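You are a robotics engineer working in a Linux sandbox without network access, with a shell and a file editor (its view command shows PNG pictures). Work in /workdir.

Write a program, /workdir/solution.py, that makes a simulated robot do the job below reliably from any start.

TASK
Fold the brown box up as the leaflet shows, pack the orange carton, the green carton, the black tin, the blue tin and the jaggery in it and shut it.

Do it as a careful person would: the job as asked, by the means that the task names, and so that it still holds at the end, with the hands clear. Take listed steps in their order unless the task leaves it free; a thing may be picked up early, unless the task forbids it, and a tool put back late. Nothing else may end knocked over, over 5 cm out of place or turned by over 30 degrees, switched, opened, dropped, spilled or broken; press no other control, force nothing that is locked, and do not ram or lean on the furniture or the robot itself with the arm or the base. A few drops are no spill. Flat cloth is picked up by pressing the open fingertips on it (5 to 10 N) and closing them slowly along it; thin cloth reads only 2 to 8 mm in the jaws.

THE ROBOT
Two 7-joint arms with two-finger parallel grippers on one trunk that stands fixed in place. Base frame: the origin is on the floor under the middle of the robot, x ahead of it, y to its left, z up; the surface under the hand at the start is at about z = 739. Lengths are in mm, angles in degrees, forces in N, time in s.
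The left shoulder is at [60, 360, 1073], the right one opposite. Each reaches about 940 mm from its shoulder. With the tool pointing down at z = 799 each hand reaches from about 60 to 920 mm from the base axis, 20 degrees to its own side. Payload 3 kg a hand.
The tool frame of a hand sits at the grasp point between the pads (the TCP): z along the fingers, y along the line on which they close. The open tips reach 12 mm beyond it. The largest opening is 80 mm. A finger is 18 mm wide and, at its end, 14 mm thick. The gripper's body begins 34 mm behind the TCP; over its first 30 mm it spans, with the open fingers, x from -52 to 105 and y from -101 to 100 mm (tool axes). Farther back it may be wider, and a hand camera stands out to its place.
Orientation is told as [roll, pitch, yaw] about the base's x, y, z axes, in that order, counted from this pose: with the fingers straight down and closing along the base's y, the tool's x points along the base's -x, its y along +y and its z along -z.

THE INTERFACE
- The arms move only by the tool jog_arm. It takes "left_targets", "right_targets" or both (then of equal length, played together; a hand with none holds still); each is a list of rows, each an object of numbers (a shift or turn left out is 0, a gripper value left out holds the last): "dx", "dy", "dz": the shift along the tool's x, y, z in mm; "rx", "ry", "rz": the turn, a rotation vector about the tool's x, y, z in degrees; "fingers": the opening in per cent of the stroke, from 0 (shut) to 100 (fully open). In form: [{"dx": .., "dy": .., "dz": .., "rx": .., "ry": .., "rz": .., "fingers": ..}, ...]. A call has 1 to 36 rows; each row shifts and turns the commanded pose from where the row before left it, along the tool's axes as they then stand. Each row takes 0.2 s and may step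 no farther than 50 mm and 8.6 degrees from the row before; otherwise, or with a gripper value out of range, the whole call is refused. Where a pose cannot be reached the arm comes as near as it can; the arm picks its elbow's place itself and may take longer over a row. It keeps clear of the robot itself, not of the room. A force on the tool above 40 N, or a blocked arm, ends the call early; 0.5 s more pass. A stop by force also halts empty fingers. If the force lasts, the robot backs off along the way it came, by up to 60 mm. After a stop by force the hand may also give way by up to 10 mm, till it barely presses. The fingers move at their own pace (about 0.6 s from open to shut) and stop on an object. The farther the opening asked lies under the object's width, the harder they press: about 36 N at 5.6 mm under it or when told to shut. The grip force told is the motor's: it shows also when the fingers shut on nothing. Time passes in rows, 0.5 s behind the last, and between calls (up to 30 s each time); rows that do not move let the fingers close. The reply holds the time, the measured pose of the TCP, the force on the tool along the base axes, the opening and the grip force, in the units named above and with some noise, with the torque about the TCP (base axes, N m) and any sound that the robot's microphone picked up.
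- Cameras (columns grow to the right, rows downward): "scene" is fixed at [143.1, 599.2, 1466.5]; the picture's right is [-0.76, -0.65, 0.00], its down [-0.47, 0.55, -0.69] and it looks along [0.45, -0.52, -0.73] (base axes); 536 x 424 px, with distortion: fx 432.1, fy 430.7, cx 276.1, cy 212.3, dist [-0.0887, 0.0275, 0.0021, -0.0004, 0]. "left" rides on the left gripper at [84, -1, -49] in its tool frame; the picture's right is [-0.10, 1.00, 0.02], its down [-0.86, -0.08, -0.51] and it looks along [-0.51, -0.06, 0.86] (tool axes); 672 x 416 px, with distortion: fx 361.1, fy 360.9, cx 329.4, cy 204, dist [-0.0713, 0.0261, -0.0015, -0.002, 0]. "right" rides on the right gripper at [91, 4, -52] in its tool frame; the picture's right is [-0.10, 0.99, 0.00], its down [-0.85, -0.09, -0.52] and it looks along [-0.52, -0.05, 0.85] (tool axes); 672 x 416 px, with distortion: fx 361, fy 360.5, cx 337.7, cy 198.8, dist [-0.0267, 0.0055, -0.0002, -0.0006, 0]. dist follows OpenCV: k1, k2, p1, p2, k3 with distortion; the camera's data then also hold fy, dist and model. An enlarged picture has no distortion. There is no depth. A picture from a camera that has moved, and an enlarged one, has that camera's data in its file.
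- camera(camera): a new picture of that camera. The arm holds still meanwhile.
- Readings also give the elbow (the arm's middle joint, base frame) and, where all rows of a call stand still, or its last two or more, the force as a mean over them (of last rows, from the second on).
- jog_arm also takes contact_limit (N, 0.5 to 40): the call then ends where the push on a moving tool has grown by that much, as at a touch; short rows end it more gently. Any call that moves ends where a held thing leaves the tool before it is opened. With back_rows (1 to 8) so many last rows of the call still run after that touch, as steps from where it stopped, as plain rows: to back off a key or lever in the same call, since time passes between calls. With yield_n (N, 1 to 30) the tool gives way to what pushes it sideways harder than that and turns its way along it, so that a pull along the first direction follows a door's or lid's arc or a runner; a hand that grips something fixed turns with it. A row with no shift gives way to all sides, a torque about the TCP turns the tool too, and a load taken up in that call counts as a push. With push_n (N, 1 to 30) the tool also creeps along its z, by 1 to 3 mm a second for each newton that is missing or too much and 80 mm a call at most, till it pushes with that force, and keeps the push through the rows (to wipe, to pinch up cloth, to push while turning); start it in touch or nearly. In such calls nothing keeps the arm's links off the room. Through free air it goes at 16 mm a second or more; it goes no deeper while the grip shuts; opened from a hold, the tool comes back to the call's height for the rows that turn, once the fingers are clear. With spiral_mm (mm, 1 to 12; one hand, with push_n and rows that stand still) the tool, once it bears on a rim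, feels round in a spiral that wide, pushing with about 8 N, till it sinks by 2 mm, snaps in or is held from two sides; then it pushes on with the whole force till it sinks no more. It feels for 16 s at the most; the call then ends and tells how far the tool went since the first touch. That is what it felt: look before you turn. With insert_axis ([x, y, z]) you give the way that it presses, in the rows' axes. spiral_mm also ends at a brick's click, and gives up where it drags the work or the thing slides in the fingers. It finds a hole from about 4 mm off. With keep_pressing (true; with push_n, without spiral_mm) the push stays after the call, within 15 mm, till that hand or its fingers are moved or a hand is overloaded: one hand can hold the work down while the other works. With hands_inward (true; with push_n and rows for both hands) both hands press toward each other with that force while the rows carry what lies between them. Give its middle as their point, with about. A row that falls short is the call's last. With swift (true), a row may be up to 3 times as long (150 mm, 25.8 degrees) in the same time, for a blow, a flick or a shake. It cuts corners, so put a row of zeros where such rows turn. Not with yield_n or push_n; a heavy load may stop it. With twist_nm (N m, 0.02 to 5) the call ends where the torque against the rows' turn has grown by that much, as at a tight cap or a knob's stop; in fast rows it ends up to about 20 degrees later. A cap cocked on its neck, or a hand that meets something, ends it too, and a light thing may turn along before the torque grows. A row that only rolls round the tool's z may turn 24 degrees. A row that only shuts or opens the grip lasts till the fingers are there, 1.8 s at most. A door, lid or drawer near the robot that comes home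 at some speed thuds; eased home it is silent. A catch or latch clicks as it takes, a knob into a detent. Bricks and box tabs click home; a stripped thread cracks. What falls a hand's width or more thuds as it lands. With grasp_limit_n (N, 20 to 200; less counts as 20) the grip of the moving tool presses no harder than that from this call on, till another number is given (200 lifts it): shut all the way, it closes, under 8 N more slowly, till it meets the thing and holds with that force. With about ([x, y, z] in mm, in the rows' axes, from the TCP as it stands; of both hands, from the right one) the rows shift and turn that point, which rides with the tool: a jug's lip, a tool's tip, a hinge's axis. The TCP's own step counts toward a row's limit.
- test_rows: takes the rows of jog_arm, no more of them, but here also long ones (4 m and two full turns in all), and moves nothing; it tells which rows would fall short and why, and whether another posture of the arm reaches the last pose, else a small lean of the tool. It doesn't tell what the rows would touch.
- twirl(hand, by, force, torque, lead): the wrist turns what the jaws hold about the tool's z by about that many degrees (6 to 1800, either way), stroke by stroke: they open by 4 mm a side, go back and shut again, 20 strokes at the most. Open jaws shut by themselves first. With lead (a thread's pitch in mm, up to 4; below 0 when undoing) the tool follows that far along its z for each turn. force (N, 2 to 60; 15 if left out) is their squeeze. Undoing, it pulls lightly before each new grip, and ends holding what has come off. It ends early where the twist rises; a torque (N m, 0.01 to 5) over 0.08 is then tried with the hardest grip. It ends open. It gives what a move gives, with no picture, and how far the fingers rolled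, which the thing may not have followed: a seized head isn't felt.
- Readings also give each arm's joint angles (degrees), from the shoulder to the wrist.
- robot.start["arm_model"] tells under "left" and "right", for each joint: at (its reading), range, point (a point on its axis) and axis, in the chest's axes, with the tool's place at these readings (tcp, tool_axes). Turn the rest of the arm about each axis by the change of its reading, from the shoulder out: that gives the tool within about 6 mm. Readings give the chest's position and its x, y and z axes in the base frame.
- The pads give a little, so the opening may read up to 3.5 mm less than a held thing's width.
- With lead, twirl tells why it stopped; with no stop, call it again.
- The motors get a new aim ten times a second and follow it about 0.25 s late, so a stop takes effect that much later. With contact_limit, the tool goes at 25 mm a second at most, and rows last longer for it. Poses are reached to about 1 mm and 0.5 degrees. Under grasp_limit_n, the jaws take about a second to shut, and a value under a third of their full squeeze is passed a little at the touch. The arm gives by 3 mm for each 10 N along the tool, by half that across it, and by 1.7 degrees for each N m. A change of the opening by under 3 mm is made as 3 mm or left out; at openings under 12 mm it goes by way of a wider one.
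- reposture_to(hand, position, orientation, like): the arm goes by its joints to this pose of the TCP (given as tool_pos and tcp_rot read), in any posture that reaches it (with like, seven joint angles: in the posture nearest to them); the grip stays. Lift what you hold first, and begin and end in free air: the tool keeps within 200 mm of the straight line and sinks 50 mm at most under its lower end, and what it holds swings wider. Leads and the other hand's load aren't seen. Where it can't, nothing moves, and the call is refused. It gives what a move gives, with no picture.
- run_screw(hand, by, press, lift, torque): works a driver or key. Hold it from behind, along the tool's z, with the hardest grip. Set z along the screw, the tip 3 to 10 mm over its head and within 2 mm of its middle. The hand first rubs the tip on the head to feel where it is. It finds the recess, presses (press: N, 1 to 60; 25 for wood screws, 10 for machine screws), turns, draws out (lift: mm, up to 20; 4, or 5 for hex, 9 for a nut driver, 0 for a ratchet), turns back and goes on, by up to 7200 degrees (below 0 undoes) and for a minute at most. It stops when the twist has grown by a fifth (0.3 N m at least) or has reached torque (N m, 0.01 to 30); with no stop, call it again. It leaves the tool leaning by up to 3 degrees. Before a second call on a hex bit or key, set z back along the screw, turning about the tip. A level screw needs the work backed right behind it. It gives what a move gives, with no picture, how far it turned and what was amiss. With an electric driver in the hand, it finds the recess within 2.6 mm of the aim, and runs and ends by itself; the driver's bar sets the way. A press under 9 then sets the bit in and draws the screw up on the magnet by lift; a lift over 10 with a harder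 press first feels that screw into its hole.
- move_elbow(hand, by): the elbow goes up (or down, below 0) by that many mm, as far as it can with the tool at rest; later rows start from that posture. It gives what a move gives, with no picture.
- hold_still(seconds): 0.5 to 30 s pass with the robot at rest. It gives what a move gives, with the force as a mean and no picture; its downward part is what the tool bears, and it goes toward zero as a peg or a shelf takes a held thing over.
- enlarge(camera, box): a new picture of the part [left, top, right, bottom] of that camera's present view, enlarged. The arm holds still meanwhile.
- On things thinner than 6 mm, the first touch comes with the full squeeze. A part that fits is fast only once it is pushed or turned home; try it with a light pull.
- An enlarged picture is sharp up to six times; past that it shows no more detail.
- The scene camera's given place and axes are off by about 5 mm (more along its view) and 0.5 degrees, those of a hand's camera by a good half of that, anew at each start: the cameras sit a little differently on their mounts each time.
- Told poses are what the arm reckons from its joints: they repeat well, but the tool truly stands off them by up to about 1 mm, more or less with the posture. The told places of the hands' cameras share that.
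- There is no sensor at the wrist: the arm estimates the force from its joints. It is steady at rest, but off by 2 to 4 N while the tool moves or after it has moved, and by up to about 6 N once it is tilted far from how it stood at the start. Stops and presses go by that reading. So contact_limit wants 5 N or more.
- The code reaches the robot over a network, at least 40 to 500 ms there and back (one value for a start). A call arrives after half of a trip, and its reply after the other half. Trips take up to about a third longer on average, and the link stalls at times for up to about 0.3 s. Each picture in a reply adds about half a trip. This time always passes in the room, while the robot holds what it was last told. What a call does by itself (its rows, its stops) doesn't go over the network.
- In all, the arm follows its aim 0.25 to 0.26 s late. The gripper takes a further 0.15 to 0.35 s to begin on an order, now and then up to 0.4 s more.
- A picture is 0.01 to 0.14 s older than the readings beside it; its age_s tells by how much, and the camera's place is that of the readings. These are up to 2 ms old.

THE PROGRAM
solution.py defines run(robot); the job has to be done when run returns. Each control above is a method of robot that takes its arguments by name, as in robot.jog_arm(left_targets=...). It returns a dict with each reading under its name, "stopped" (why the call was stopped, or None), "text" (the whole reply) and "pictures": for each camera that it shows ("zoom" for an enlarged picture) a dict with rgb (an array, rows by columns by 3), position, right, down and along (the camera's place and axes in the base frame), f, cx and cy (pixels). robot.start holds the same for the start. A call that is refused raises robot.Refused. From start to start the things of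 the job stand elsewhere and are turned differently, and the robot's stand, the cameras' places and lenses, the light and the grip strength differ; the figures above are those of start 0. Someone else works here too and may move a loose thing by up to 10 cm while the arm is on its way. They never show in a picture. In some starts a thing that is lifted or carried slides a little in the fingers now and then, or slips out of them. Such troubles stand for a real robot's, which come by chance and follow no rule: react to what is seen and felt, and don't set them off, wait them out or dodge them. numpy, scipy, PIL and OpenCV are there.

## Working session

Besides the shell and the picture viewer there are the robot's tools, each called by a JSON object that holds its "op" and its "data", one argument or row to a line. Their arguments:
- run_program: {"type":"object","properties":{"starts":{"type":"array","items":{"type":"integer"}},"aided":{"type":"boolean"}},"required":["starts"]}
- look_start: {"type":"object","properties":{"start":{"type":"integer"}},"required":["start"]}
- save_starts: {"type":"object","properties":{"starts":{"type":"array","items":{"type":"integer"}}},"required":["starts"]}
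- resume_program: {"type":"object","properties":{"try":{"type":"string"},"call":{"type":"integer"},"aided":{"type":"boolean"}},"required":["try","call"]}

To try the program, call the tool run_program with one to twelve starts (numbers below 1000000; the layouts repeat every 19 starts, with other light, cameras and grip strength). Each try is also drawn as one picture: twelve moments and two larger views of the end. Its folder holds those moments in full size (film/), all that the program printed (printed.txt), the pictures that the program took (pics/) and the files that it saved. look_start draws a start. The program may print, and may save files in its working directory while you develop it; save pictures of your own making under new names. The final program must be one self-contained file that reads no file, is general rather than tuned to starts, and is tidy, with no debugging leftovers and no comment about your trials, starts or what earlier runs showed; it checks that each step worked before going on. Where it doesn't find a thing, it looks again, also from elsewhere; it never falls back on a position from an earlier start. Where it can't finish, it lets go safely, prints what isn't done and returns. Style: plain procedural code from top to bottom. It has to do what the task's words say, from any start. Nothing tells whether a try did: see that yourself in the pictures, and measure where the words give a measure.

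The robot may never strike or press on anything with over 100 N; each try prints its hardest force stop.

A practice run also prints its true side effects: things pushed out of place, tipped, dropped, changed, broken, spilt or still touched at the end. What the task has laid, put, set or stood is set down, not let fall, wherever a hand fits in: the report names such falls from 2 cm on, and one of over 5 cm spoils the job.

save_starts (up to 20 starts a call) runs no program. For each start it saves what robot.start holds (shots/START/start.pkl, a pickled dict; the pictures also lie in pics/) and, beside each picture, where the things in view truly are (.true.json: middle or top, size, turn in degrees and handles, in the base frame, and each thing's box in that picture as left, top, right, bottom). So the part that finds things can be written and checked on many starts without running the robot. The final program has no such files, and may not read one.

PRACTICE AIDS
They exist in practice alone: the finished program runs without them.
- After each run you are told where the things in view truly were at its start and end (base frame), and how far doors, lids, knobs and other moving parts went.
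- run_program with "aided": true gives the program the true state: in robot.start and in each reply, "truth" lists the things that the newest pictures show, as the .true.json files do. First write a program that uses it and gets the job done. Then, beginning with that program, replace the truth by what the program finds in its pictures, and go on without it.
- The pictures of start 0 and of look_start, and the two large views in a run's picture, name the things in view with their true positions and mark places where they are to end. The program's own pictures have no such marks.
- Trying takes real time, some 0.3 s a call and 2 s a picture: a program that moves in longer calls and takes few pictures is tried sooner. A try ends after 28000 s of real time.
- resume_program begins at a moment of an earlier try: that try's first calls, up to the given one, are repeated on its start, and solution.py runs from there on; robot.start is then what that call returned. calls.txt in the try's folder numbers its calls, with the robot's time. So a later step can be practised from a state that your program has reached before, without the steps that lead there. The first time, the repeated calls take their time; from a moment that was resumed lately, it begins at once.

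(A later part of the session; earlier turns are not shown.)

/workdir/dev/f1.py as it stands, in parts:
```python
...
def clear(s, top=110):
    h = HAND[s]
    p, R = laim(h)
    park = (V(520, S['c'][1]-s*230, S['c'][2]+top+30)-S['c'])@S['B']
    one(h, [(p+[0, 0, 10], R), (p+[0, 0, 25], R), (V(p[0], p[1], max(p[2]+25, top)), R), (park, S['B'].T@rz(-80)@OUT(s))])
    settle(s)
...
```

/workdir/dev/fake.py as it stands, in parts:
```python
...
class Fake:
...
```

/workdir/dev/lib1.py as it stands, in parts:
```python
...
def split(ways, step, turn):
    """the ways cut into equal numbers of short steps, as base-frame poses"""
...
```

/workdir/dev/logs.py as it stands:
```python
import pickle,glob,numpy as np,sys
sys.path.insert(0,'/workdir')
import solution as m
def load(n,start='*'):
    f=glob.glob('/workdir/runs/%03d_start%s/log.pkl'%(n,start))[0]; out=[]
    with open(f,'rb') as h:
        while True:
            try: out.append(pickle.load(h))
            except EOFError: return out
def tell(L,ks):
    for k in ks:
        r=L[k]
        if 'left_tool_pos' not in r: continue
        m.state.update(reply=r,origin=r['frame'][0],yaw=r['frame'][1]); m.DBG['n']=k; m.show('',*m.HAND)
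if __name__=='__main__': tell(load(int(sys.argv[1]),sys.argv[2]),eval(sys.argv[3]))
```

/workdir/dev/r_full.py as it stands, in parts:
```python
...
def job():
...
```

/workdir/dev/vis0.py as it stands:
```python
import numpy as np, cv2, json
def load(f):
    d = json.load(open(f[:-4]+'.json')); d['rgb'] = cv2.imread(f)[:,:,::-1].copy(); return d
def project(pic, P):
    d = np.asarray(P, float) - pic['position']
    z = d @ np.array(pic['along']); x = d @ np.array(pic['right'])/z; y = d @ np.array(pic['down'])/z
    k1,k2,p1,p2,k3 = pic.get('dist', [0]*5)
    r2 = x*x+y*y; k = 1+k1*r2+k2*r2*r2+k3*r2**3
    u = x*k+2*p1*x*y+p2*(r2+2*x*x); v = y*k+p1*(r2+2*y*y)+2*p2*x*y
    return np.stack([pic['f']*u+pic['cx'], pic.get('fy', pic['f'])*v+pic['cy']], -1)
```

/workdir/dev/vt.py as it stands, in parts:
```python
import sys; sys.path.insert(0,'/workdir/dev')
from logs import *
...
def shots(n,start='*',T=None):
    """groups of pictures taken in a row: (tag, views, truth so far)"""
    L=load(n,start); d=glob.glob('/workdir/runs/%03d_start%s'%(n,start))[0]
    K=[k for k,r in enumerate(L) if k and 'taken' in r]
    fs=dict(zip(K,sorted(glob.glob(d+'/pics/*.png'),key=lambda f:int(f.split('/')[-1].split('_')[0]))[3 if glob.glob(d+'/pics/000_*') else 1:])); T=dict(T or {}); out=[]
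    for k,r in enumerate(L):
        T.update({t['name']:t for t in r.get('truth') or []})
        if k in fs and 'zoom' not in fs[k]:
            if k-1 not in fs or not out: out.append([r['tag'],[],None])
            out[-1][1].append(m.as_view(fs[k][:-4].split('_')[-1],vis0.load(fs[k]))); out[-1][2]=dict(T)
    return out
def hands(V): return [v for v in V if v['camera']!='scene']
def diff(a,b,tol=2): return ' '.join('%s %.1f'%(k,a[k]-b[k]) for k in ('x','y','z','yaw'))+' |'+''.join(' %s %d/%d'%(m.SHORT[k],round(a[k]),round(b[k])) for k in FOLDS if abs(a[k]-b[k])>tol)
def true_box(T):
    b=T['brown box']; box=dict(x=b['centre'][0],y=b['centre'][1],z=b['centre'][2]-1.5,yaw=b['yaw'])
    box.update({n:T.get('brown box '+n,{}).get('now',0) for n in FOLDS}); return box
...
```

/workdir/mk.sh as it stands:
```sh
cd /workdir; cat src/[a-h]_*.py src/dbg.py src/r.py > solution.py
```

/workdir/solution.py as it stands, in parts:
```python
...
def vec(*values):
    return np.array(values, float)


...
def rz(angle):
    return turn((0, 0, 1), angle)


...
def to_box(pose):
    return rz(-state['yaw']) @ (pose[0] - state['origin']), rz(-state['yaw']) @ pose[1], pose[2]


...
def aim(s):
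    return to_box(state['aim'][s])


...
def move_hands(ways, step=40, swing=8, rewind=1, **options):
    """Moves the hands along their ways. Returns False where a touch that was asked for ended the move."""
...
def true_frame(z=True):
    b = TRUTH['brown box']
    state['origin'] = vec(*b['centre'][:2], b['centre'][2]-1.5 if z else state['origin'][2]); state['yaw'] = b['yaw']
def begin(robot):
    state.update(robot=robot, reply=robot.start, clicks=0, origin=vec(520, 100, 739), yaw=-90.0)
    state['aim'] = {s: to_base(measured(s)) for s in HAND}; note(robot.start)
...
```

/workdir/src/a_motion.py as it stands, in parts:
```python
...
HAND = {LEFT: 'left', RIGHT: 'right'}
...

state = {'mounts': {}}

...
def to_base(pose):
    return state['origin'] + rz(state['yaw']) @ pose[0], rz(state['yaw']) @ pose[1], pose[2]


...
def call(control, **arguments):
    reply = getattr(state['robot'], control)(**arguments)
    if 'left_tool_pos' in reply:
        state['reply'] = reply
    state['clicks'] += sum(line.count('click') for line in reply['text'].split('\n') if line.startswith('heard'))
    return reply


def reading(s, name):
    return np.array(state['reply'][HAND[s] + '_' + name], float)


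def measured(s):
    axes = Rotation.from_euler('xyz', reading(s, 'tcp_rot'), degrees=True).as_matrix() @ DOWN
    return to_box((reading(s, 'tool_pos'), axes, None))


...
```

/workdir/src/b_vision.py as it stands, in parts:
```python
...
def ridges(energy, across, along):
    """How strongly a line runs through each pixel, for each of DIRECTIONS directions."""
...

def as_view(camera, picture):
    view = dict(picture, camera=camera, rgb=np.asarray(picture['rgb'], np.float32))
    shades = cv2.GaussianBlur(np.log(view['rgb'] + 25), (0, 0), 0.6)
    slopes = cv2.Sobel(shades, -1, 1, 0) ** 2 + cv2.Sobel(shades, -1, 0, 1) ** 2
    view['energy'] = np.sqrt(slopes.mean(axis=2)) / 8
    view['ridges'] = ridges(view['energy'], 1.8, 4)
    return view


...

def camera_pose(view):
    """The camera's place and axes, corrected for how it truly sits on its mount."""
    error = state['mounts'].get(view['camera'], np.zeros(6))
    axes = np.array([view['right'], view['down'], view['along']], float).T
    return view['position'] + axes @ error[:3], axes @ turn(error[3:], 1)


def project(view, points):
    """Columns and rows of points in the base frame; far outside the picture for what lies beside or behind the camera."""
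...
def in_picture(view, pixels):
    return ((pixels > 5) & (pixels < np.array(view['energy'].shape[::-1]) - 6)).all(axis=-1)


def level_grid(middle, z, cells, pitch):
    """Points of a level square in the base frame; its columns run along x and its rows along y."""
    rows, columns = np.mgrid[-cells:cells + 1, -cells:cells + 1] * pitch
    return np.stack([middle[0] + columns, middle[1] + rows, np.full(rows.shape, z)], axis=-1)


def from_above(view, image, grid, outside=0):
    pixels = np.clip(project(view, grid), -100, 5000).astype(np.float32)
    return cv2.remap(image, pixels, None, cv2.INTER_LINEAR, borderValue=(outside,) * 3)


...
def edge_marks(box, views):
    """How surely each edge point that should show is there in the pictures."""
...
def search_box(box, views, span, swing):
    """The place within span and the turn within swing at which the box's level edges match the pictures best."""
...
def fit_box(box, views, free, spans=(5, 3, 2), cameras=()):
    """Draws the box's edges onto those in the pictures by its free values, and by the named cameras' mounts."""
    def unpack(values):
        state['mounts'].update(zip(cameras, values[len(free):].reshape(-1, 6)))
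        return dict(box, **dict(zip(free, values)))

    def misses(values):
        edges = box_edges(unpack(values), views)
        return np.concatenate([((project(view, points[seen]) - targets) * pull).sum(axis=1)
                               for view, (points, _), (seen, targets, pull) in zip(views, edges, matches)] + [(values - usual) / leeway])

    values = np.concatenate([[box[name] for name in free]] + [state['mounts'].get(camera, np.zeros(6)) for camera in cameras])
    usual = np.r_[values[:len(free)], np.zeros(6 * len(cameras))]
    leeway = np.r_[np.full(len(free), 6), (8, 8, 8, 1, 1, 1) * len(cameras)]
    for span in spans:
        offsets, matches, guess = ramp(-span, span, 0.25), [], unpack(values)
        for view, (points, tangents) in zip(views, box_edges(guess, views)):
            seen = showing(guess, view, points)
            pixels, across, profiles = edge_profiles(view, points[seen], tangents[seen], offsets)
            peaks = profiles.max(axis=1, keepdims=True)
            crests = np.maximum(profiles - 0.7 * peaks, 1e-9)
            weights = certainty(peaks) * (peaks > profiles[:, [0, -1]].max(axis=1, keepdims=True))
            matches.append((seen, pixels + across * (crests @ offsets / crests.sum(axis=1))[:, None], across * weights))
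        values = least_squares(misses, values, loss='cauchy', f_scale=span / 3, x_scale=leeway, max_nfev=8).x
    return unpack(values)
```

View /workdir/pics/a.png

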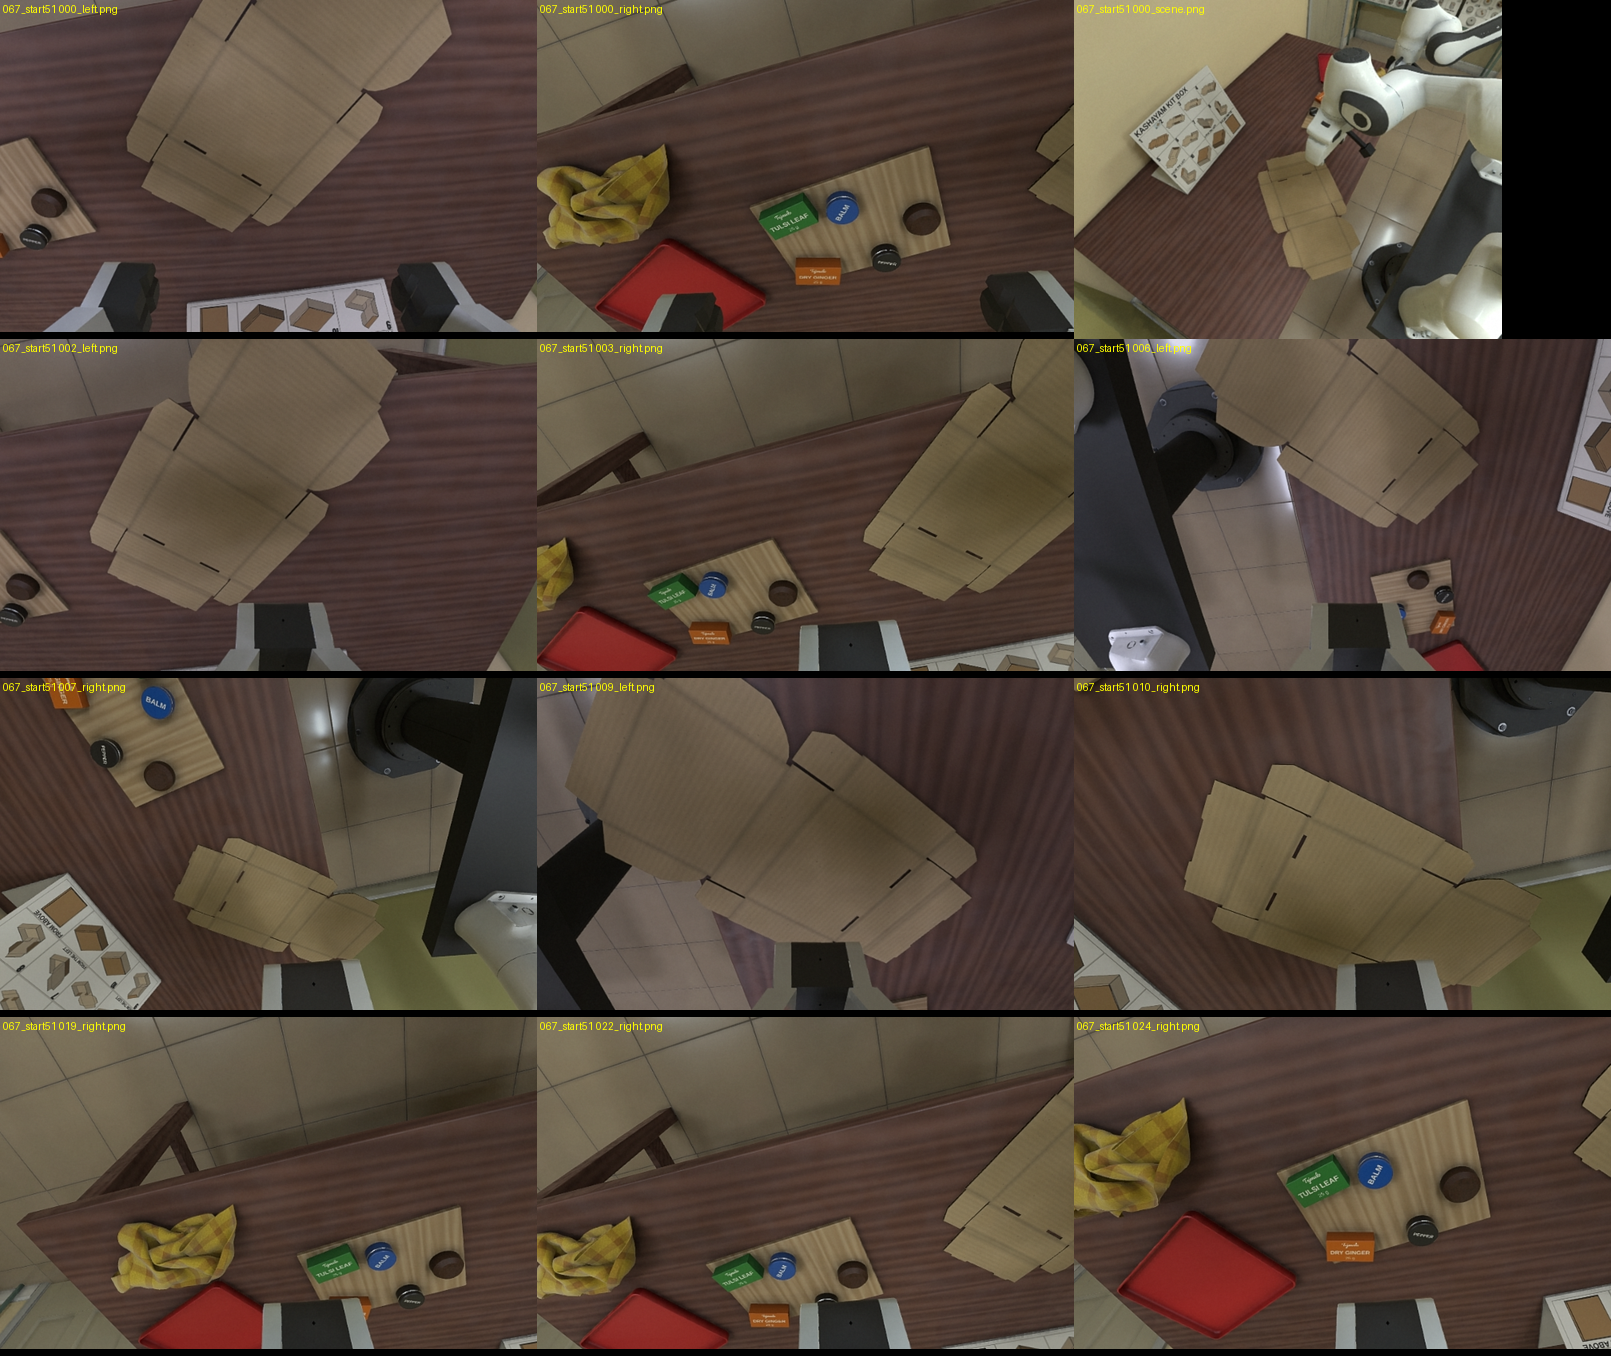

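```bash
cd /workdir && cat > dev/cal.py <<'E'
import sys; sys.path.insert(0,'/workdir/dev')
from vt import *
from multiprocessing import Pool
def go(st):
    S=shots(66 if st<48 else 67,st); G={}
    for t,V,T in S: G.setdefault(t,[]).extend(V)
    tb=true_box(S[2][2]); m.state['mounts']={}
    t0=time.time()
    V=G['ahead']+G['high']
    b=m.search_box(dict(x=520,y=150,z=739,yaw=0),V,280,180); s='%d %.0fs search %s'%(st,time.time()-t0,diff(tb|b,tb))
    b=m.fit_box(b,V,('x','y','z','yaw'),(14,9,5,3,2),('left','right')); s+=' fit '+diff(tb|b,tb)
    V=V+G['low']
    b=m.fit_box(b,V,('x','y','z','yaw'),(9,5,3,2),('left','right')); s+=' low '+diff(tb|b,tb)
    b=m.fit_box(dict(b,z=tb['z']+.3),V,('x','y','yaw'),(5,3,2,2),('left','right')); s+=' z '+diff(tb|b,tb)
    pickle.dump(m.state['mounts'],open('/tmp/mounts%d.pkl'%st,'wb'))
    return s+' '+' '.join('%.2f'%m.edge_marks(b,[v]).mean() for v in V)+' '+str(m.state['mounts']['left'])+str(m.state['mounts']['right'])
if __name__=='__main__':
    with Pool(2) as p: print('\n'.join(p.map(go,range(38,57))))
E
OMP_NUM_THREADS=1 python dev/cal.py
```

```text
38 4s search x 3.0 y 1.5 z 0.5 yaw -1.0 | fit x -0.4 y -0.0 z 1.2 yaw -0.2 | low x 0.1 y 0.3 z 1.8 yaw -0.2 | z x 0.1 y 0.3 z 0.3 yaw -0.2 | 0.99 0.98 0.95 0.93 0.91 0.94 [ 3.2 -2.2 -3.6 -0.1 -0.   0. ][ 0.1 -2.1  3.2 -0.   0.3 -0.5]
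39 4s search x 4.0 y -6.0 z -10.5 yaw 0.0 | fit x -0.9 y -0.2 z -6.2 yaw -0.2 | low x -0.8 y -0.4 z -5.2 yaw -0.2 | z x -0.8 y -0.4 z 0.3 yaw -0.2 | 0.93 0.98 0.99 0.97 0.93 0.92 [ 4.5 -2.1 -3.2  0.  -0.2  0.2][ 1.4  3.8 -5.2  0.1  0.1  0.2]
40 4s search x -2.0 y 1.5 z 5.5 yaw 0.0 | fit x -1.4 y -0.3 z 4.1 yaw -0.2 | low x -0.7 y 0.2 z 3.1 yaw -0.4 | z x -0.7 y 0.1 z 0.3 yaw -0.3 | 0.98 0.99 0.97 0.98 0.87 0.95 [ 1.  -5.7  3.1 -0.6  0.2 -0.1][ 3.   1.3  0.7  0.5 -0.1 -0. ]
41 4s search x -2.0 y -0.5 z 4.5 yaw -1.0 | fit x -1.5 y -0.1 z 1.2 yaw -0.3 | low x -1.0 y -0.3 z 0.2 yaw -0.2 | z x -1.0 y -0.3 z 0.3 yaw -0.2 | 0.97 0.98 0.97 0.96 0.82 0.97 [ 4.7 -0.8 -5.1  0.3 -0.3 -0.2][ 1.8 -0.4 -1.3 -0.5  0.3 -0.1]
42 4s search x 4.5 y 1.5 z -10.5 yaw 0.0 | fit x 0.4 y 0.1 z -1.4 yaw 0.2 | low x 0.5 y 0.4 z -0.2 yaw 0.0 | z x 0.5 y 0.3 z 0.3 yaw 0.0 | 0.97 0.99 0.94 0.97 0.85 0.90 [-1.2 -6.2 -2.7  0.   0.1  0.1][-2.1 -1.1  2.  -0.4  0.1 -0.2]
43 4s search x 2.5 y 3.0 z -3.5 yaw 0.0 | fit x -2.9 y -1.5 z 2.3 yaw 0.8 | low x -1.5 y -0.6 z 3.3 yaw 0.5 | z x -1.5 y -0.7 z 0.3 yaw 0.5 | 0.98 0.99 0.93 0.93 0.94 0.90 [-1.6  2.1  6.3  0.  -0.2 -0.2][ 4.   2.7  7.4  0.2  0.1 -0.1]
44 4s search x -3.0 y -2.5 z 7.5 yaw 0.0 | fit x 0.1 y -0.9 z 3.3 yaw -0.2 | low x 0.3 y -1.0 z 2.0 yaw -0.3 | z x 0.3 y -1.0 z 0.3 yaw -0.3 | 0.98 0.98 0.98 0.96 0.84 0.90 [-0.7 -0.5 -0.7  0.3 -0.4  0.2][-2.   0.4  2.4  0.1  0.1  0.2]
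45 4s search x 4.0 y 1.0 z -2.5 yaw 0.0 | fit x -0.1 y 1.3 z -1.2 yaw -0.3 | low x -0.2 y 1.1 z -0.8 yaw -0.2 | z x -0.2 y 1.1 z 0.3 yaw -0.2 | 0.97 0.88 0.97 0.95 0.95 0.82 [-1.2 -1.8 -3.1  0.3 -0.1 -0.3][ 0.3 -1.9  0.3 -0.2  0.  -0.1]
46 4s search x 1.0 y -1.5 z -6.5 yaw 0.0 | fit x -1.8 y 0.6 z -3.7 yaw 0.2 | low x -1.6 y 0.2 z -2.9 yaw 0.1 | z x -1.6 y 0.2 z 0.3 yaw 0.2 | 0.89 0.96 0.98 0.95 0.87 0.93 [ 3.3 -0.8  0.4  0.   0.1  0.1][ 0.4  2.2 -2.1 -0.1  0.2 -0.3]
47 4s search x 6.0 y 5.5 z -9.5 yaw 0.0 | fit x 0.7 y -0.1 z -2.1 yaw -0.2 | low x 0.8 y -0.3 z -1.4 yaw -0.2 | z x 0.8 y -0.2 z 0.3 yaw -0.2 | 0.98 0.96 0.96 0.80 0.90 0.91 [ 1.4 -2.7 -0.5  0.1  0.3 -0.4][ 0.5 -1.1 -3.4 -0.   0.4  0. ]
48 4s search x -4.5 y -1.0 z -1.5 yaw 0.0 | fit x -1.8 y -0.6 z -1.1 yaw -0.5 | low x -1.8 y -1.0 z -1.0 yaw -0.6 | z x -1.8 y -1.0 z 0.3 yaw -0.6 | 0.98 0.98 0.98 0.97 0.92 0.93 [ 5.2  1.7 -1.8 -0.2 -0.1  0.4][ 0.9  4.   3.5 -0.1 -0.4  0. ]
49 4s search x -3.5 y -1.0 z -1.5 yaw 0.0 | fit x -1.8 y 0.2 z -1.0 yaw 0.3 | low x -1.9 y 0.3 z -0.3 yaw 0.5 | z x -1.9 y 0.3 z 0.3 yaw 0.5 | 0.98 0.98 0.91 0.92 0.97 0.93 [ 3.1 -2.8 -1.9 -0.2  0.2 -0.6][-0.7 -0.9 -0.5  0.   0.1 -0.2]
50 4s search x 3.0 y -4.0 z -0.5 yaw 0.0 | fit x -2.6 y 0.5 z 2.4 yaw -0.4 | low x -2.0 y 0.1 z 2.7 yaw -0.3 | z x -2.0 y 0.1 z 0.3 yaw -0.3 | 0.98 0.98 0.96 0.95 0.98 0.91 [ 4.4 -1.6  5.4  0.2 -0.2  0.1][ 3.2  2.   1.8 -0.1  0.3 -0.2]
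51 4s search x -7.5 y -3.0 z 7.5 yaw -1.0 | fit x 0.3 y -0.8 z 6.7 yaw 0.2 | low x 0.6 y -0.9 z 5.5 yaw 0.2 | z x 0.6 y -0.9 z 0.3 yaw 0.2 | 0.97 0.99 0.97 0.93 0.84 0.81 [-5.7 -0.2  2.6 -0.1  0.6 -0.2][ 0.4  2.9  9.9 -0.3  0.   0.1]
52 4s search x -2.5 y 1.0 z 8.5 yaw 0.0 | fit x -1.6 y -1.0 z 6.7 yaw 0.5 | low x -0.6 y -0.9 z 4.7 yaw 0.4 | z x -0.6 y -0.9 z 0.3 yaw 0.4 | 0.98 0.98 0.93 0.88 0.94 0.83 [ 2.8  1.   3.1  0.1 -0.1 -0.1][ 1.9  2.9  5.  -0.   0.2 -0.1]
53 4s search x -4.5 y 0.5 z 8.5 yaw 0.0 | fit x -0.4 y -0.8 z 2.1 yaw -0.1 | low x -0.1 y -0.8 z 1.1 yaw -0.1 | z x -0.1 y -0.8 z 0.3 yaw -0.1 | 0.97 0.98 0.96 0.96 0.86 0.97 [-0.4  0.1 -0.1  0.2  0.3  0.3][-0.4  1.3  1.2 -0.1 -0.  -0.1]
54 4s search x -0.5 y -1.0 z 0.5 yaw 0.0 | fit x 0.1 y -0.3 z 2.2 yaw 0.1 | low x 0.0 y -0.4 z 3.0 yaw 0.1 | z x 0.0 y -0.4 z 0.3 yaw 0.1 | 0.98 0.97 0.98 0.96 0.92 0.98 [ 2.9 -0.2  1.9  0.3  0.   0.3][-0.4 -2.8  4.7  0.1  0.2  0. ]
55 4s search x 3.5 y -1.5 z -5.5 yaw 0.0 | fit x 0.8 y 0.7 z -2.0 yaw -0.0 | low x 0.6 y 0.4 z 0.4 yaw -0.1 | z x 0.6 y 0.4 z 0.3 yaw -0.1 | 0.94 0.87 0.96 0.91 0.94 0.87 [ 2.1 -1.9  1.4  0.1  0.3 -0.2][ 0.5  0.9  1.9 -0.3  0.4  0. ]
56 4s search x -2.0 y -4.5 z -3.5 yaw 0.0 | fit x -1.9 y 0.3 z -0.6 yaw 0.1 | low x -1.5 y 0.2 z 0.2 yaw 0.1 | z x -1.5 y 0.2 z 0.3 yaw 0.1 | 0.98 0.99 0.96 0.86 0.91 0.81 [-0.8 -1.8  2.8  0.2 -0.1 -0. ][-0.8  4.6  0.6 -0.   0.   0.1]
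```

```bash
cd /workdir && cat > dev/plan.py <<'E'
import sys; sys.path.insert(0,'/workdir/dev')
from vt import *
def data(st):
    S=shots(66 if st<48 else 67,st); G={}
    for t,V,T in S: G.setdefault(t,[]).extend(V)
    m.state['mounts']=pickle.load(open('/tmp/mounts%d.pkl'%st,'rb'))
    return S,G,true_box(S[2][2])
def tile(ims,cols):
    ims=ims+[np.zeros_like(ims[0])]*(-len(ims)%cols)
    return np.vstack([np.hstack(ims[i:i+cols]) for i in range(0,len(ims),cols)])
if __name__=='__main__':
    out=[]
    for st in range(38,57):
        S,G,b=data(st)
        g=m.level_grid((560,130),b['z'],125,4)
        P=np.array([m.from_above(v,v['rgb'],g,np.nan) for v in G['ahead']+G['high']+G['low']])
        im=np.nan_to_num(np.nanmedian(P,axis=0))[::-1,:,::-1].astype(np.uint8).copy()
        cv2.putText(im,str(st),(2,14),0,.5,(0,255,255)); out.append(im)
    cv2.imwrite('pics/a.png',tile(out,7))
E
OMP_NUM_THREADS=1 python dev/plan.py 2>&1 | tail -3
```

```text
/workdir/dev/plan.py:17: RuntimeWarning: All-NaN slice encountered
  im=np.nan_to_num(np.nanmedian(P,axis=0))[::-1,:,::-1].astype(np.uint8).copy()
```

View /workdir/pics/a.png

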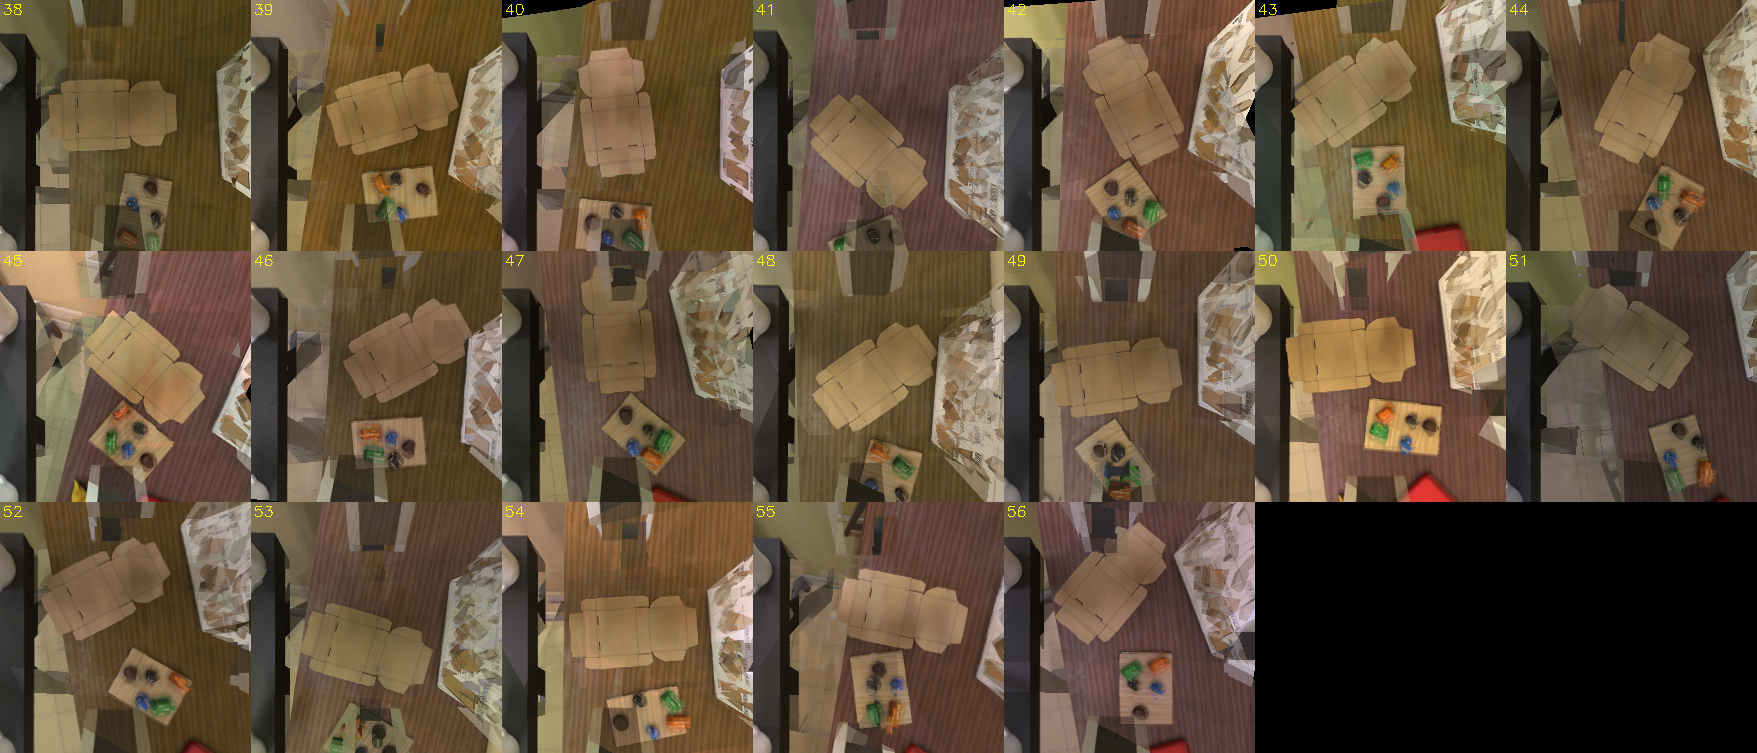

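```bash
cd /workdir && cat > /tmp/a.py <<'E'
import sys; sys.path.insert(0,'/workdir/dev')
from logs import *
for st,name in((49,'jaggery'),(54,'orange carton')):
    L=load(67,st); last=None
    for k,r in enumerate(L):
        if 'right_tool_pos' in r: p=np.round(r['right_tool_pos'])
        for t in r.get('truth') or []:
            if t['name']==name: print(st,k,r['tag'],p,t['centre'])
E
python /tmp/a.py; cat > /tmp/b.py <<'E'
import sys; sys.path.insert(0,'/workdir'); sys.path.insert(0,'/workdir/dev')
import io, contextlib
from fake import *
import solution as m
exec(open('dev/r_full.py').read(),vars(m))
m.DBG['log']='/dev/null'; f=Fake((470,165,740),-76); P=[]; out=[]
body=np.array([(105,y,-48) for y in(-22,22)]+[(x,y,-34) for x in(-21,21) for y in(-100,100)]+[(-52,0,-34)])
ck=f.check
def check():
    for h in f.q:
        p,R,_=m.to_box(f.aim[h]+(0,)); g=f.g[h]/2+14
        P.extend(np.vstack([body,[(x,y,12) for x in(-9,9) for y in(-g,g)]])@R.T+p)
f.check=check
def mark(t):
    Q=np.array(P); P.clear(); s=t
    for z in (10,33,150):
        q=Q[Q[:,2]<z]
        if len(q): s+='  z<%d x %d..%d y %d..%d'%(z,q[:,0].min(),q[:,0].max(),q[:,1].min(),q[:,1].max())+' at'+str(q[q[:,0].argmax()].round())
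    out.append(s)
m.mark=mark; m.require=lambda *a: None; m.peek=lambda *a:None
m.true_folds=lambda: m.state.update(folds={'back wall':44,'lid':2})
with contextlib.redirect_stdout(io.StringIO()):
    m.begin(f); m.true_frame(); m.move_hands({s:(m.vec(s*190,0,300),m.rz(90+45*s)@m.DOWN,60) for s in m.HAND}); m.job()
print('\n'.join(out))
E
python /tmp/b.py
```

```text
49 2 ahead [ 430.   20. 1049.] [438.0, -156.0, 759.0]
49 3 ahead [ 430.   20. 1049.] [438.0, -156.0, 759.0]
49 5 high [ 519. -131. 1190.] [438.0, -156.0, 759.0]
49 6 high [ 519. -131. 1190.] [438.0, -156.0, 759.0]
49 8 low [505. -36. 990.] [438.0, -156.0, 759.0]
49 9 low [505. -36. 990.] [438.0, -156.0, 759.0]
49 16 wide [ 429. -320. 1041.] [438.0, -156.0, 759.0]
49 18 wide [ 430.  -99. 1041.] [438.0, -156.0, 759.0]
49 20 wide [ 600. -199. 1041.] [438.0, -156.0, 759.0]
49 22 close [ 536. -314.  911.] [438.0, -156.0, 759.0]
49 24 near [ 510. -311.  807.] [438.0, -156.0, 759.0]
49 27 close [ 583. -260.  911.] [438.0, -156.0, 759.0]
49 29 near [ 564. -243.  807.] [438.0, -156.0, 759.0]
49 32 close [ 533. -155.  911.] [438.0, -156.0, 759.0]
49 34 near [ 508. -159.  807.] [438.0, -156.0, 759.0]
49 37 close [ 490. -229.  912.] [438.0, -156.0, 759.0]
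49 39 near [ 464. -234.  808.] [438.0, -156.0, 759.0]
49 42 close [ 462. -152.  912.] [438.0, -156.0, 759.0]
49 44 near [ 437. -156.  808.] [457.0, -180.0, 759.0]
54 2 ahead [ 430.   20. 1047.] [744.0, -231.0, 756.0]
54 3 ahead [ 430.   20. 1047.] [744.0, -231.0, 756.0]
54 5 high [ 520. -130. 1188.] [744.0, -231.0, 756.0]
54 6 high [ 520. -130. 1188.] [744.0, -231.0, 756.0]
54 8 low [577. -50. 988.] [744.0, -231.0, 756.0]
54 9 low [577. -50. 988.] [744.0, -231.0, 756.0]
54 16 wide [ 430. -320. 1038.] [744.0, -231.0, 756.0]
54 18 wide [ 429. -100. 1038.] [744.0, -231.0, 756.0]
54 20 wide [ 601. -200. 1038.] [744.0, -231.0, 756.0]
54 22 close [ 769. -231.  909.] [744.0, -231.0, 756.0]
54 24 near [ 744. -231.  805.] [714.0, -229.0, 756.0]
54 27 close [ 738. -172.  908.] [714.0, -229.0, 756.0]
54 29 near [ 721. -153.  805.] [714.0, -229.0, 756.0]
54 32 close [ 622. -149.  909.] [714.0, -229.0, 756.0]
54 34 near [ 598. -153.  805.] [714.0, -229.0, 756.0]
54 37 close [ 670. -268.  909.] [714.0, -229.0, 756.0]
54 39 near [ 646. -273.  805.] [714.0, -229.0, 756.0]
54 42 close [ 549. -236.  909.] [714.0, -229.0, 756.0]
54 44 near [ 524. -240.  805.] [714.0, -229.0, 756.0]
flat
cr  z<10 x -165..118 y -36..66 at[118.  66.   3.]  z<33 x -165..226 y -36..66 at[226.  37.  31.]  z<150 x -220..226 y -90..137 at[226.  37.  37.]
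cl  z<10 x -118..175 y -36..66 at[175.  59.   2.]  z<33 x -226..259 y -36..66 at[259.  37.  29.]  z<150 x -226..300 y -84..138 at[301.  37.  54.]
side  z<10 x -45..175 y -51..51 at[175.  44.   2.]  z<33 x -153..260 y -51..51 at[261.  22.  26.]  z<150 x -170..281 y -100..125 at[281.  22. 135.]
side  z<10 x -175..45 y -44..71 at[45. 72.  9.]  z<33 x -260..153 y -44..71 at[153.  42.  31.]  z<150 x -281..186 y -100..134 at[187.  54. 144.]
fe  z<10 x -153..-54 y -143..251 at[-54. -98.  10.]  z<33 x -216..-34 y -143..251 at[-35. -60.  11.]  z<150 x -216..198 y -231..300 at[198. -79. 149.]
fe  z<10 x -108..153 y -143..251 at[154. -76.   7.]  z<33 x -216..153 y -143..251 at[154. -76.  22.]  z<150 x -216..261 y -231..300 at[261. -68. 101.]
cf  z<10 x 57..125 y -50..-32 at[126. -51.   9.]  z<33 x 57..125 y -127..-32 at[126. -51.  24.]  z<150 x -8..233 y -127..63 at[233. -66. 148.]
front  z<10 x -45..62 y -218..141 at[  62. -197.    2.]  z<33 x -154..74 y -290..141 at[  74. -269.   27.]  z<150 x -195..191 y -290..190 at[192.  22. 145.]
rbe  z<10 x -108..153 y 74..251 at[154. 104.   7.]  z<33 x -216..153 y 29..251 at[154. 104.  22.]  z<150 x -216..261 y -56..300 at[261. 112.  57.]
lbe  z<10 x -153..-54 y 74..143 at[-55.  74.   9.]  z<33 x -153..125 y -53..143 at[126. -54.  29.]  z<150 x -261..233 y -100..229 at[233. -66. 147.]
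lid  z<33 x -91..125 y -67..233 at[126. -54.  15.]  z<150 x -254..278 y -129..268 at[279. -39. 127.]
end  z<33 x -176..19 y -127..316 at[  19. -100.   30.]  z<150 x -276..189 y -247..330 at[190.  32. 146.]
```

```bash
cd /workdir && ls pics | head -50; ls runs | head -30 | tr '\n' ' '
```

```text
a.png
m.png
top16.png
tops.png
002_start0 003_start16 004_start16 005_start16 006_start16 007_start16 008_start16 009_start16 010_start16 011_start16 012_start16 013_start16 015_start16 016_start16 017_start2 018_start16 019_start16 020_start16 021_start16 022_start16 023_start16 024_start16 025_start16 026_start16 027_start16 028_start16 029_start16 030_start16 031_start16 032_start16 
```

```bash
cd /workdir && cat > /tmp/a.py <<'E'
import sys,json; sys.path.insert(0,'/workdir/dev')
from plan import *
out=[]
for k in range(0,38):
    T={t['name']:t for t in json.load(open('shots/%d/pics/000_scene.true.json'%k))['things']} if glob.glob('shots/%d/pics/000_scene.true.json'%k) else None
    f=glob.glob('shots/%d/pics/*scene.png'%k)[0]; T={t['name']:t for t in json.load(open(f[:-4]+'.true.json'))['things']}
    n=[x for x in T if 'leaflet' in x]
    if k==0: print(list(T), n and T[n[0]])
    im=cv2.imread(f)
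    if n:
        l,t,r,b=map(int,T[n[0]]['box'])
    else:
        g=im.astype(float); w=((g.min(2)>0.8*g.max(2))&(g.min(2)>110)).astype(np.uint8); w[:,300:]=0; w=cv2.morphologyEx(w,cv2.MORPH_CLOSE,np.ones((7,7)))
        _,_,st,_=cv2.connectedComponentsWithStats(w); l,t,ww,hh,_=st[1:][st[1:,4].argmax()]; r,b=l+ww,t+hh
    out.append(cv2.resize(im[max(t,0):b,max(l,0):r],(420,420),interpolation=cv2.INTER_CUBIC))
cv2.imwrite('pics/a.png',tile(out[:12],4))
E
python /tmp/a.py
```

```text
['brown box', 'orange carton', 'brown box inside', 'green carton', 'black tin', 'blue tin', 'jaggery', 'brown box back wall', 'brown box lid', 'brown box right back ear', 'brown box right lid wing', 'brown box left back ear', 'brown box left lid wing', 'brown box right side', 'brown box lid flap', 'brown box left side'] []
```

View /workdir/pics/a.png

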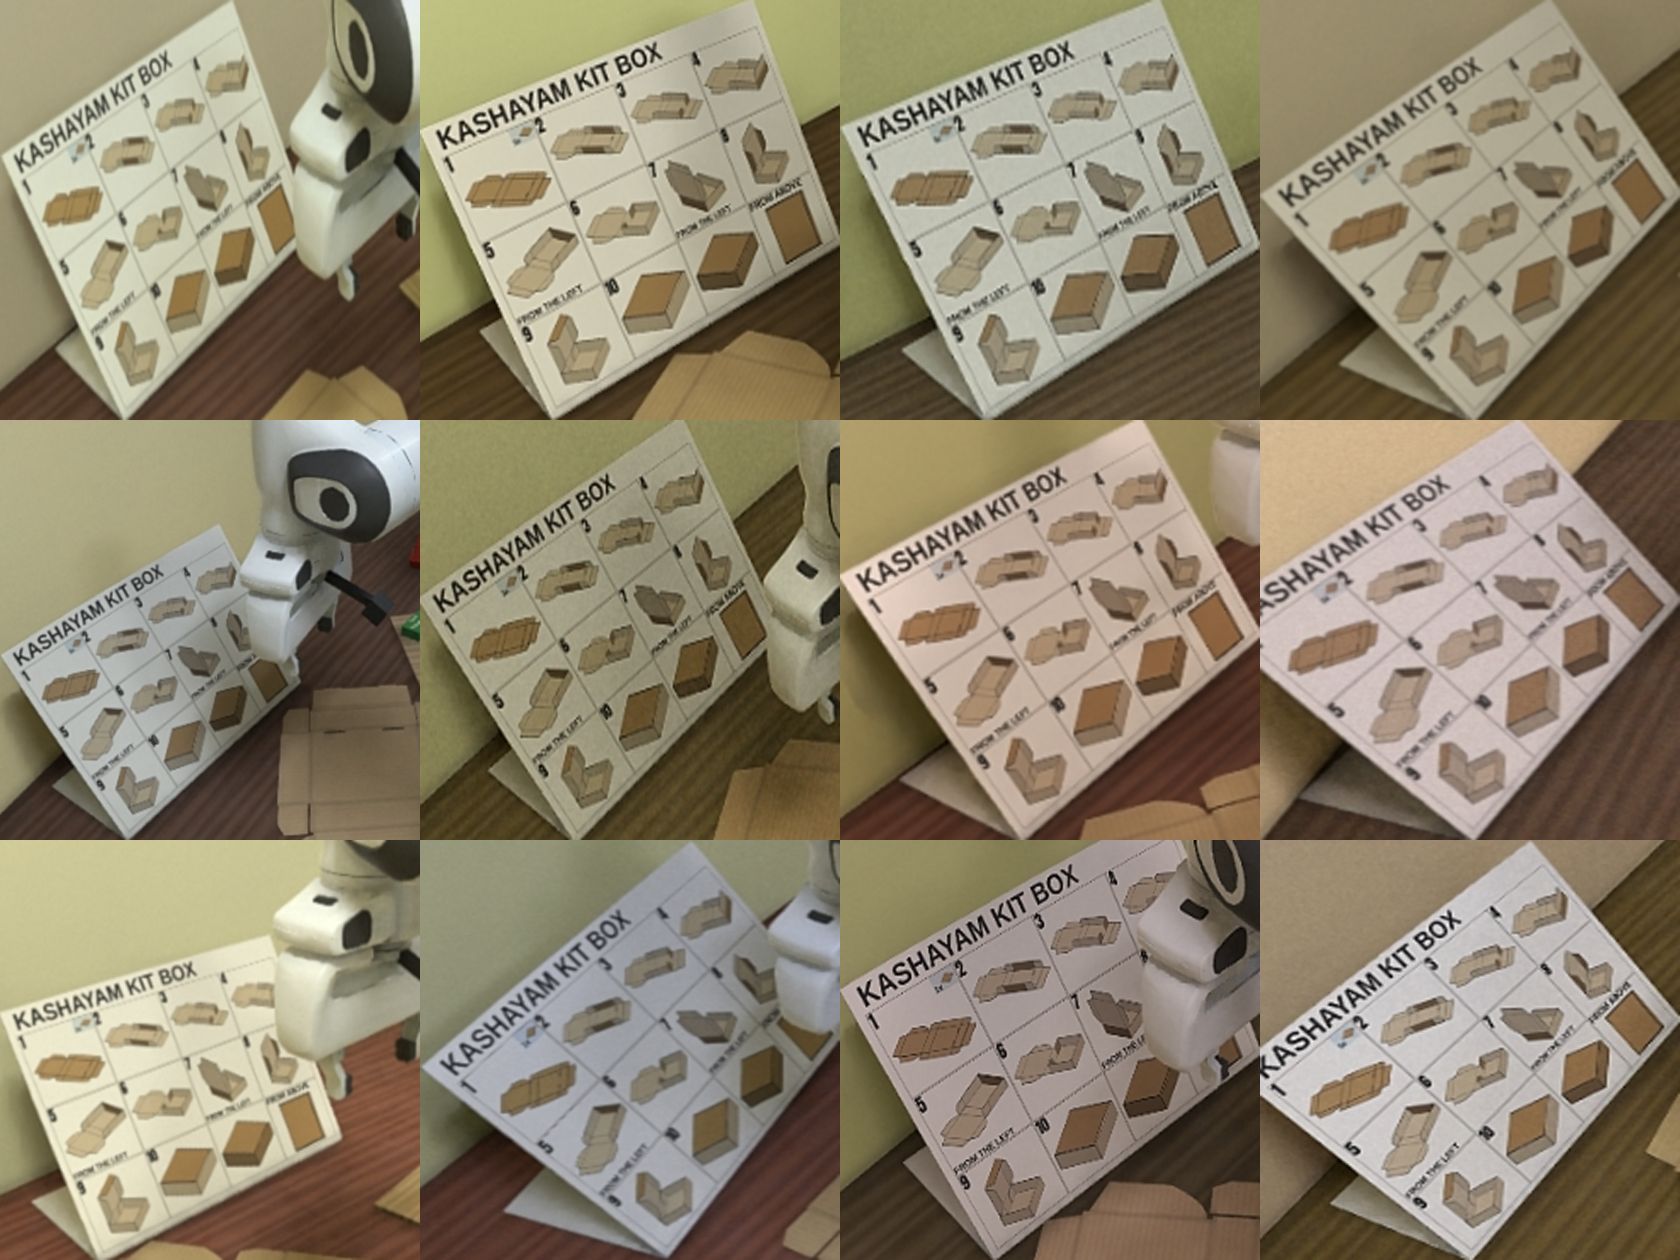

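```bash
cd /workdir && python - <<'E'
import re
p='src/b_vision.py'; s=open(p).read()
old=s[s.index("def as_view"):s.index("def camera_pose")]
new='''def as_view(s, picture):
    """A hand camera's picture with its edges marked, and with the hand's own fingers blanked out."""
    view = dict(picture, hand=s, rgb=np.array(picture['rgb'], np.float32))
    shades = cv2.GaussianBlur(np.log(view['rgb'] + 25), (0, 0), 0.6)
    slopes = cv2.Sobel(shades, -1, 1, 0) ** 2 + cv2.Sobel(shades, -1, 0, 1) ** 2
    place, axes, _ = to_base(measured(s))
    hidden = np.pad(np.zeros(np.subtract(shades.shape[:2], 10), np.uint8), 5, constant_values=1)
    for k in (-1, 1):
        finger = [(x, k * (reading(s, 'opening') / 2 + y), z) for x in (-12, 12) for y, z in ((-4, 15), (19, 15), (-4, -25), (35, -25))]
        cv2.fillConvexPoly(hidden, cv2.convexHull(project(view, place + finger @ axes.T).astype(np.int32)), 1)
    view['rgb'][hidden > 0] = np.nan
    view['energy'] = np.sqrt(slopes.mean(axis=2)) / 8 * (1 - hidden)
    view['ridges'] = ridges(view['energy'], 1.8, 4)
    return view


def photograph(s):
    return as_view(s, call('camera', camera=HAND[s])['pictures'][HAND[s]])


'''
s=s.replace(old,new)
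s=s.replace("state['mounts'].get(view['camera'], np.zeros(6))","state['mounts'][view['hand']]")
s=s.replace("""    return ((pixels > 5) & (pixels < np.array(view['energy'].shape[::-1]) - 6)).all(axis=-1)""",
"""    columns, rows = np.moveaxis(np.clip(pixels, 0, np.subtract(view['energy'].shape[::-1], 1)).astype(int), -1, 0)
    return np.isfinite(view['rgb'][rows, columns, 0])""")
s=s.replace("[state['mounts'].get(camera, np.zeros(6)) for camera in cameras]","[state['mounts'][s] for s in cameras]")
open(p,'w').write(s)
p='src/a_motion.py'; s=open(p).read()
s=s.replace("state = {'mounts': {}}","state = {'mounts': {s: np.zeros(6) for s in HAND}}")
open(p,'w').write(s)
p='dev/vt.py'; s=open(p).read()
s=s.replace("""        if k in fs and 'zoom' not in fs[k]:""","""        if 'left_tool_pos' in r: m.state.update(reply=r,origin=r['frame'][0],yaw=r['frame'][1])
        if k in fs and 'zoom' not in fs[k] and 'scene' not in fs[k]:""")
s=s.replace("m.as_view(fs[k][:-4].split('_')[-1],","m.as_view(1 if 'right' in fs[k] else -1,")
s=s.replace("def hands(V): return [v for v in V if v['camera']!='scene']\n","")
open(p,'w').write(s)
p='dev/cal.py'; s=open(p).read()
s=s.replace("('left','right')","(-1,1)").replace("['left']","[-1]").replace("['right']","[1]").replace("; m.state['mounts']={}","").replace("    S=shots(","    m.state['mounts']={s:np.zeros(6) for s in m.HAND}; S=shots(")
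open(p,'w').write(s)
p='dev/plan.py'; s=open(p).read()
s=s.replace("    S=shots(","    m.state['mounts']={s:np.zeros(6) for s in m.HAND}; S=shots(")
open(p,'w').write(s)
E
sh mk.sh; OMP_NUM_THREADS=1 python dev/cal.py | cut -d'|' -f4,5 | cut -c1-70; cat > /tmp/a.py <<'E'
import sys; sys.path.insert(0,'/workdir/dev')
from plan import *
out=[]
for st in (39,42,43,51):
    S,G,b=data(st)
    out+=[np.nan_to_num(v['rgb'],nan=255)[208:,:,::-1].astype(np.uint8) for v in G['ahead']+G['near'][:1]]
cv2.imwrite('pics/a.png',cv2.resize(tile(out,3),None,fx=.7,fy=.7))
E
python /tmp/a.py
```

```text
 z x 0.0 y 0.3 z 0.3 yaw -0.2 | 0.99 0.98 0.95 0.93 0.97 0.93 [ 3.1 -2
 z x -0.7 y -0.4 z 0.3 yaw -0.2 | 0.99 0.98 0.99 0.97 0.99 0.98 [ 4.4 
 z x -0.8 y 0.2 z 0.3 yaw -0.4 | 0.99 0.99 0.97 0.98 0.97 0.98 [ 1.3 -
 z x -1.1 y -0.3 z 0.3 yaw -0.2 | 0.97 0.98 0.97 0.96 0.98 0.97 [ 4.6 
 z x 0.5 y 0.4 z 0.3 yaw 0.0 | 0.97 0.99 0.94 0.98 0.95 0.98 [-0.7 -5.
 z x -1.5 y -0.7 z 0.3 yaw 0.5 | 0.99 0.99 0.93 0.92 0.97 0.95 [-1.8  
 z x 0.2 y -0.9 z 0.3 yaw -0.3 | 0.99 0.98 0.98 0.96 0.97 0.97 [-0.9 -
 z x -0.3 y 1.0 z 0.3 yaw -0.2 | 0.97 0.97 0.97 0.94 0.98 0.93 [-1.2 -
 z x -1.5 y 0.2 z 0.3 yaw 0.1 | 0.99 0.96 0.98 0.94 0.98 0.97 [ 3.5 -1
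 z x 0.9 y -0.2 z 0.3 yaw -0.3 | 0.98 0.96 0.96 0.95 0.97 0.96 [ 1.7 -
 z x -1.9 y -1.0 z 0.3 yaw -0.5 | 0.98 0.98 0.98 0.97 0.99 0.98 [ 5.1 
 z x -1.9 y 0.3 z 0.3 yaw 0.5 | 0.98 0.98 0.91 0.93 0.98 0.96 [ 3.1 -2
 z x -2.0 y 0.1 z 0.3 yaw -0.3 | 0.98 0.98 0.96 0.95 0.97 0.97 [ 4.4 -
 z x 0.6 y -0.8 z 0.3 yaw 0.2 | 0.97 0.99 0.97 0.94 0.93 0.90 [-5.8 -0
 z x -0.6 y -0.9 z 0.3 yaw 0.4 | 0.98 0.98 0.92 0.89 0.96 0.92 [ 2.7  
 z x -0.2 y -0.8 z 0.3 yaw -0.1 | 0.97 0.97 0.96 0.96 0.97 0.97 [-0.4 
 z x 0.0 y -0.3 z 0.3 yaw 0.0 | 0.99 0.98 0.98 0.96 0.98 0.98 [ 2.9 -0
 z x 0.6 y 0.4 z 0.3 yaw -0.2 | 0.97 0.95 0.96 0.90 0.93 0.94 [ 2.1 -1
 z x -1.5 y 0.2 z 0.3 yaw 0.1 | 0.98 0.99 0.96 0.97 0.97 0.98 [-0.7 -1
```

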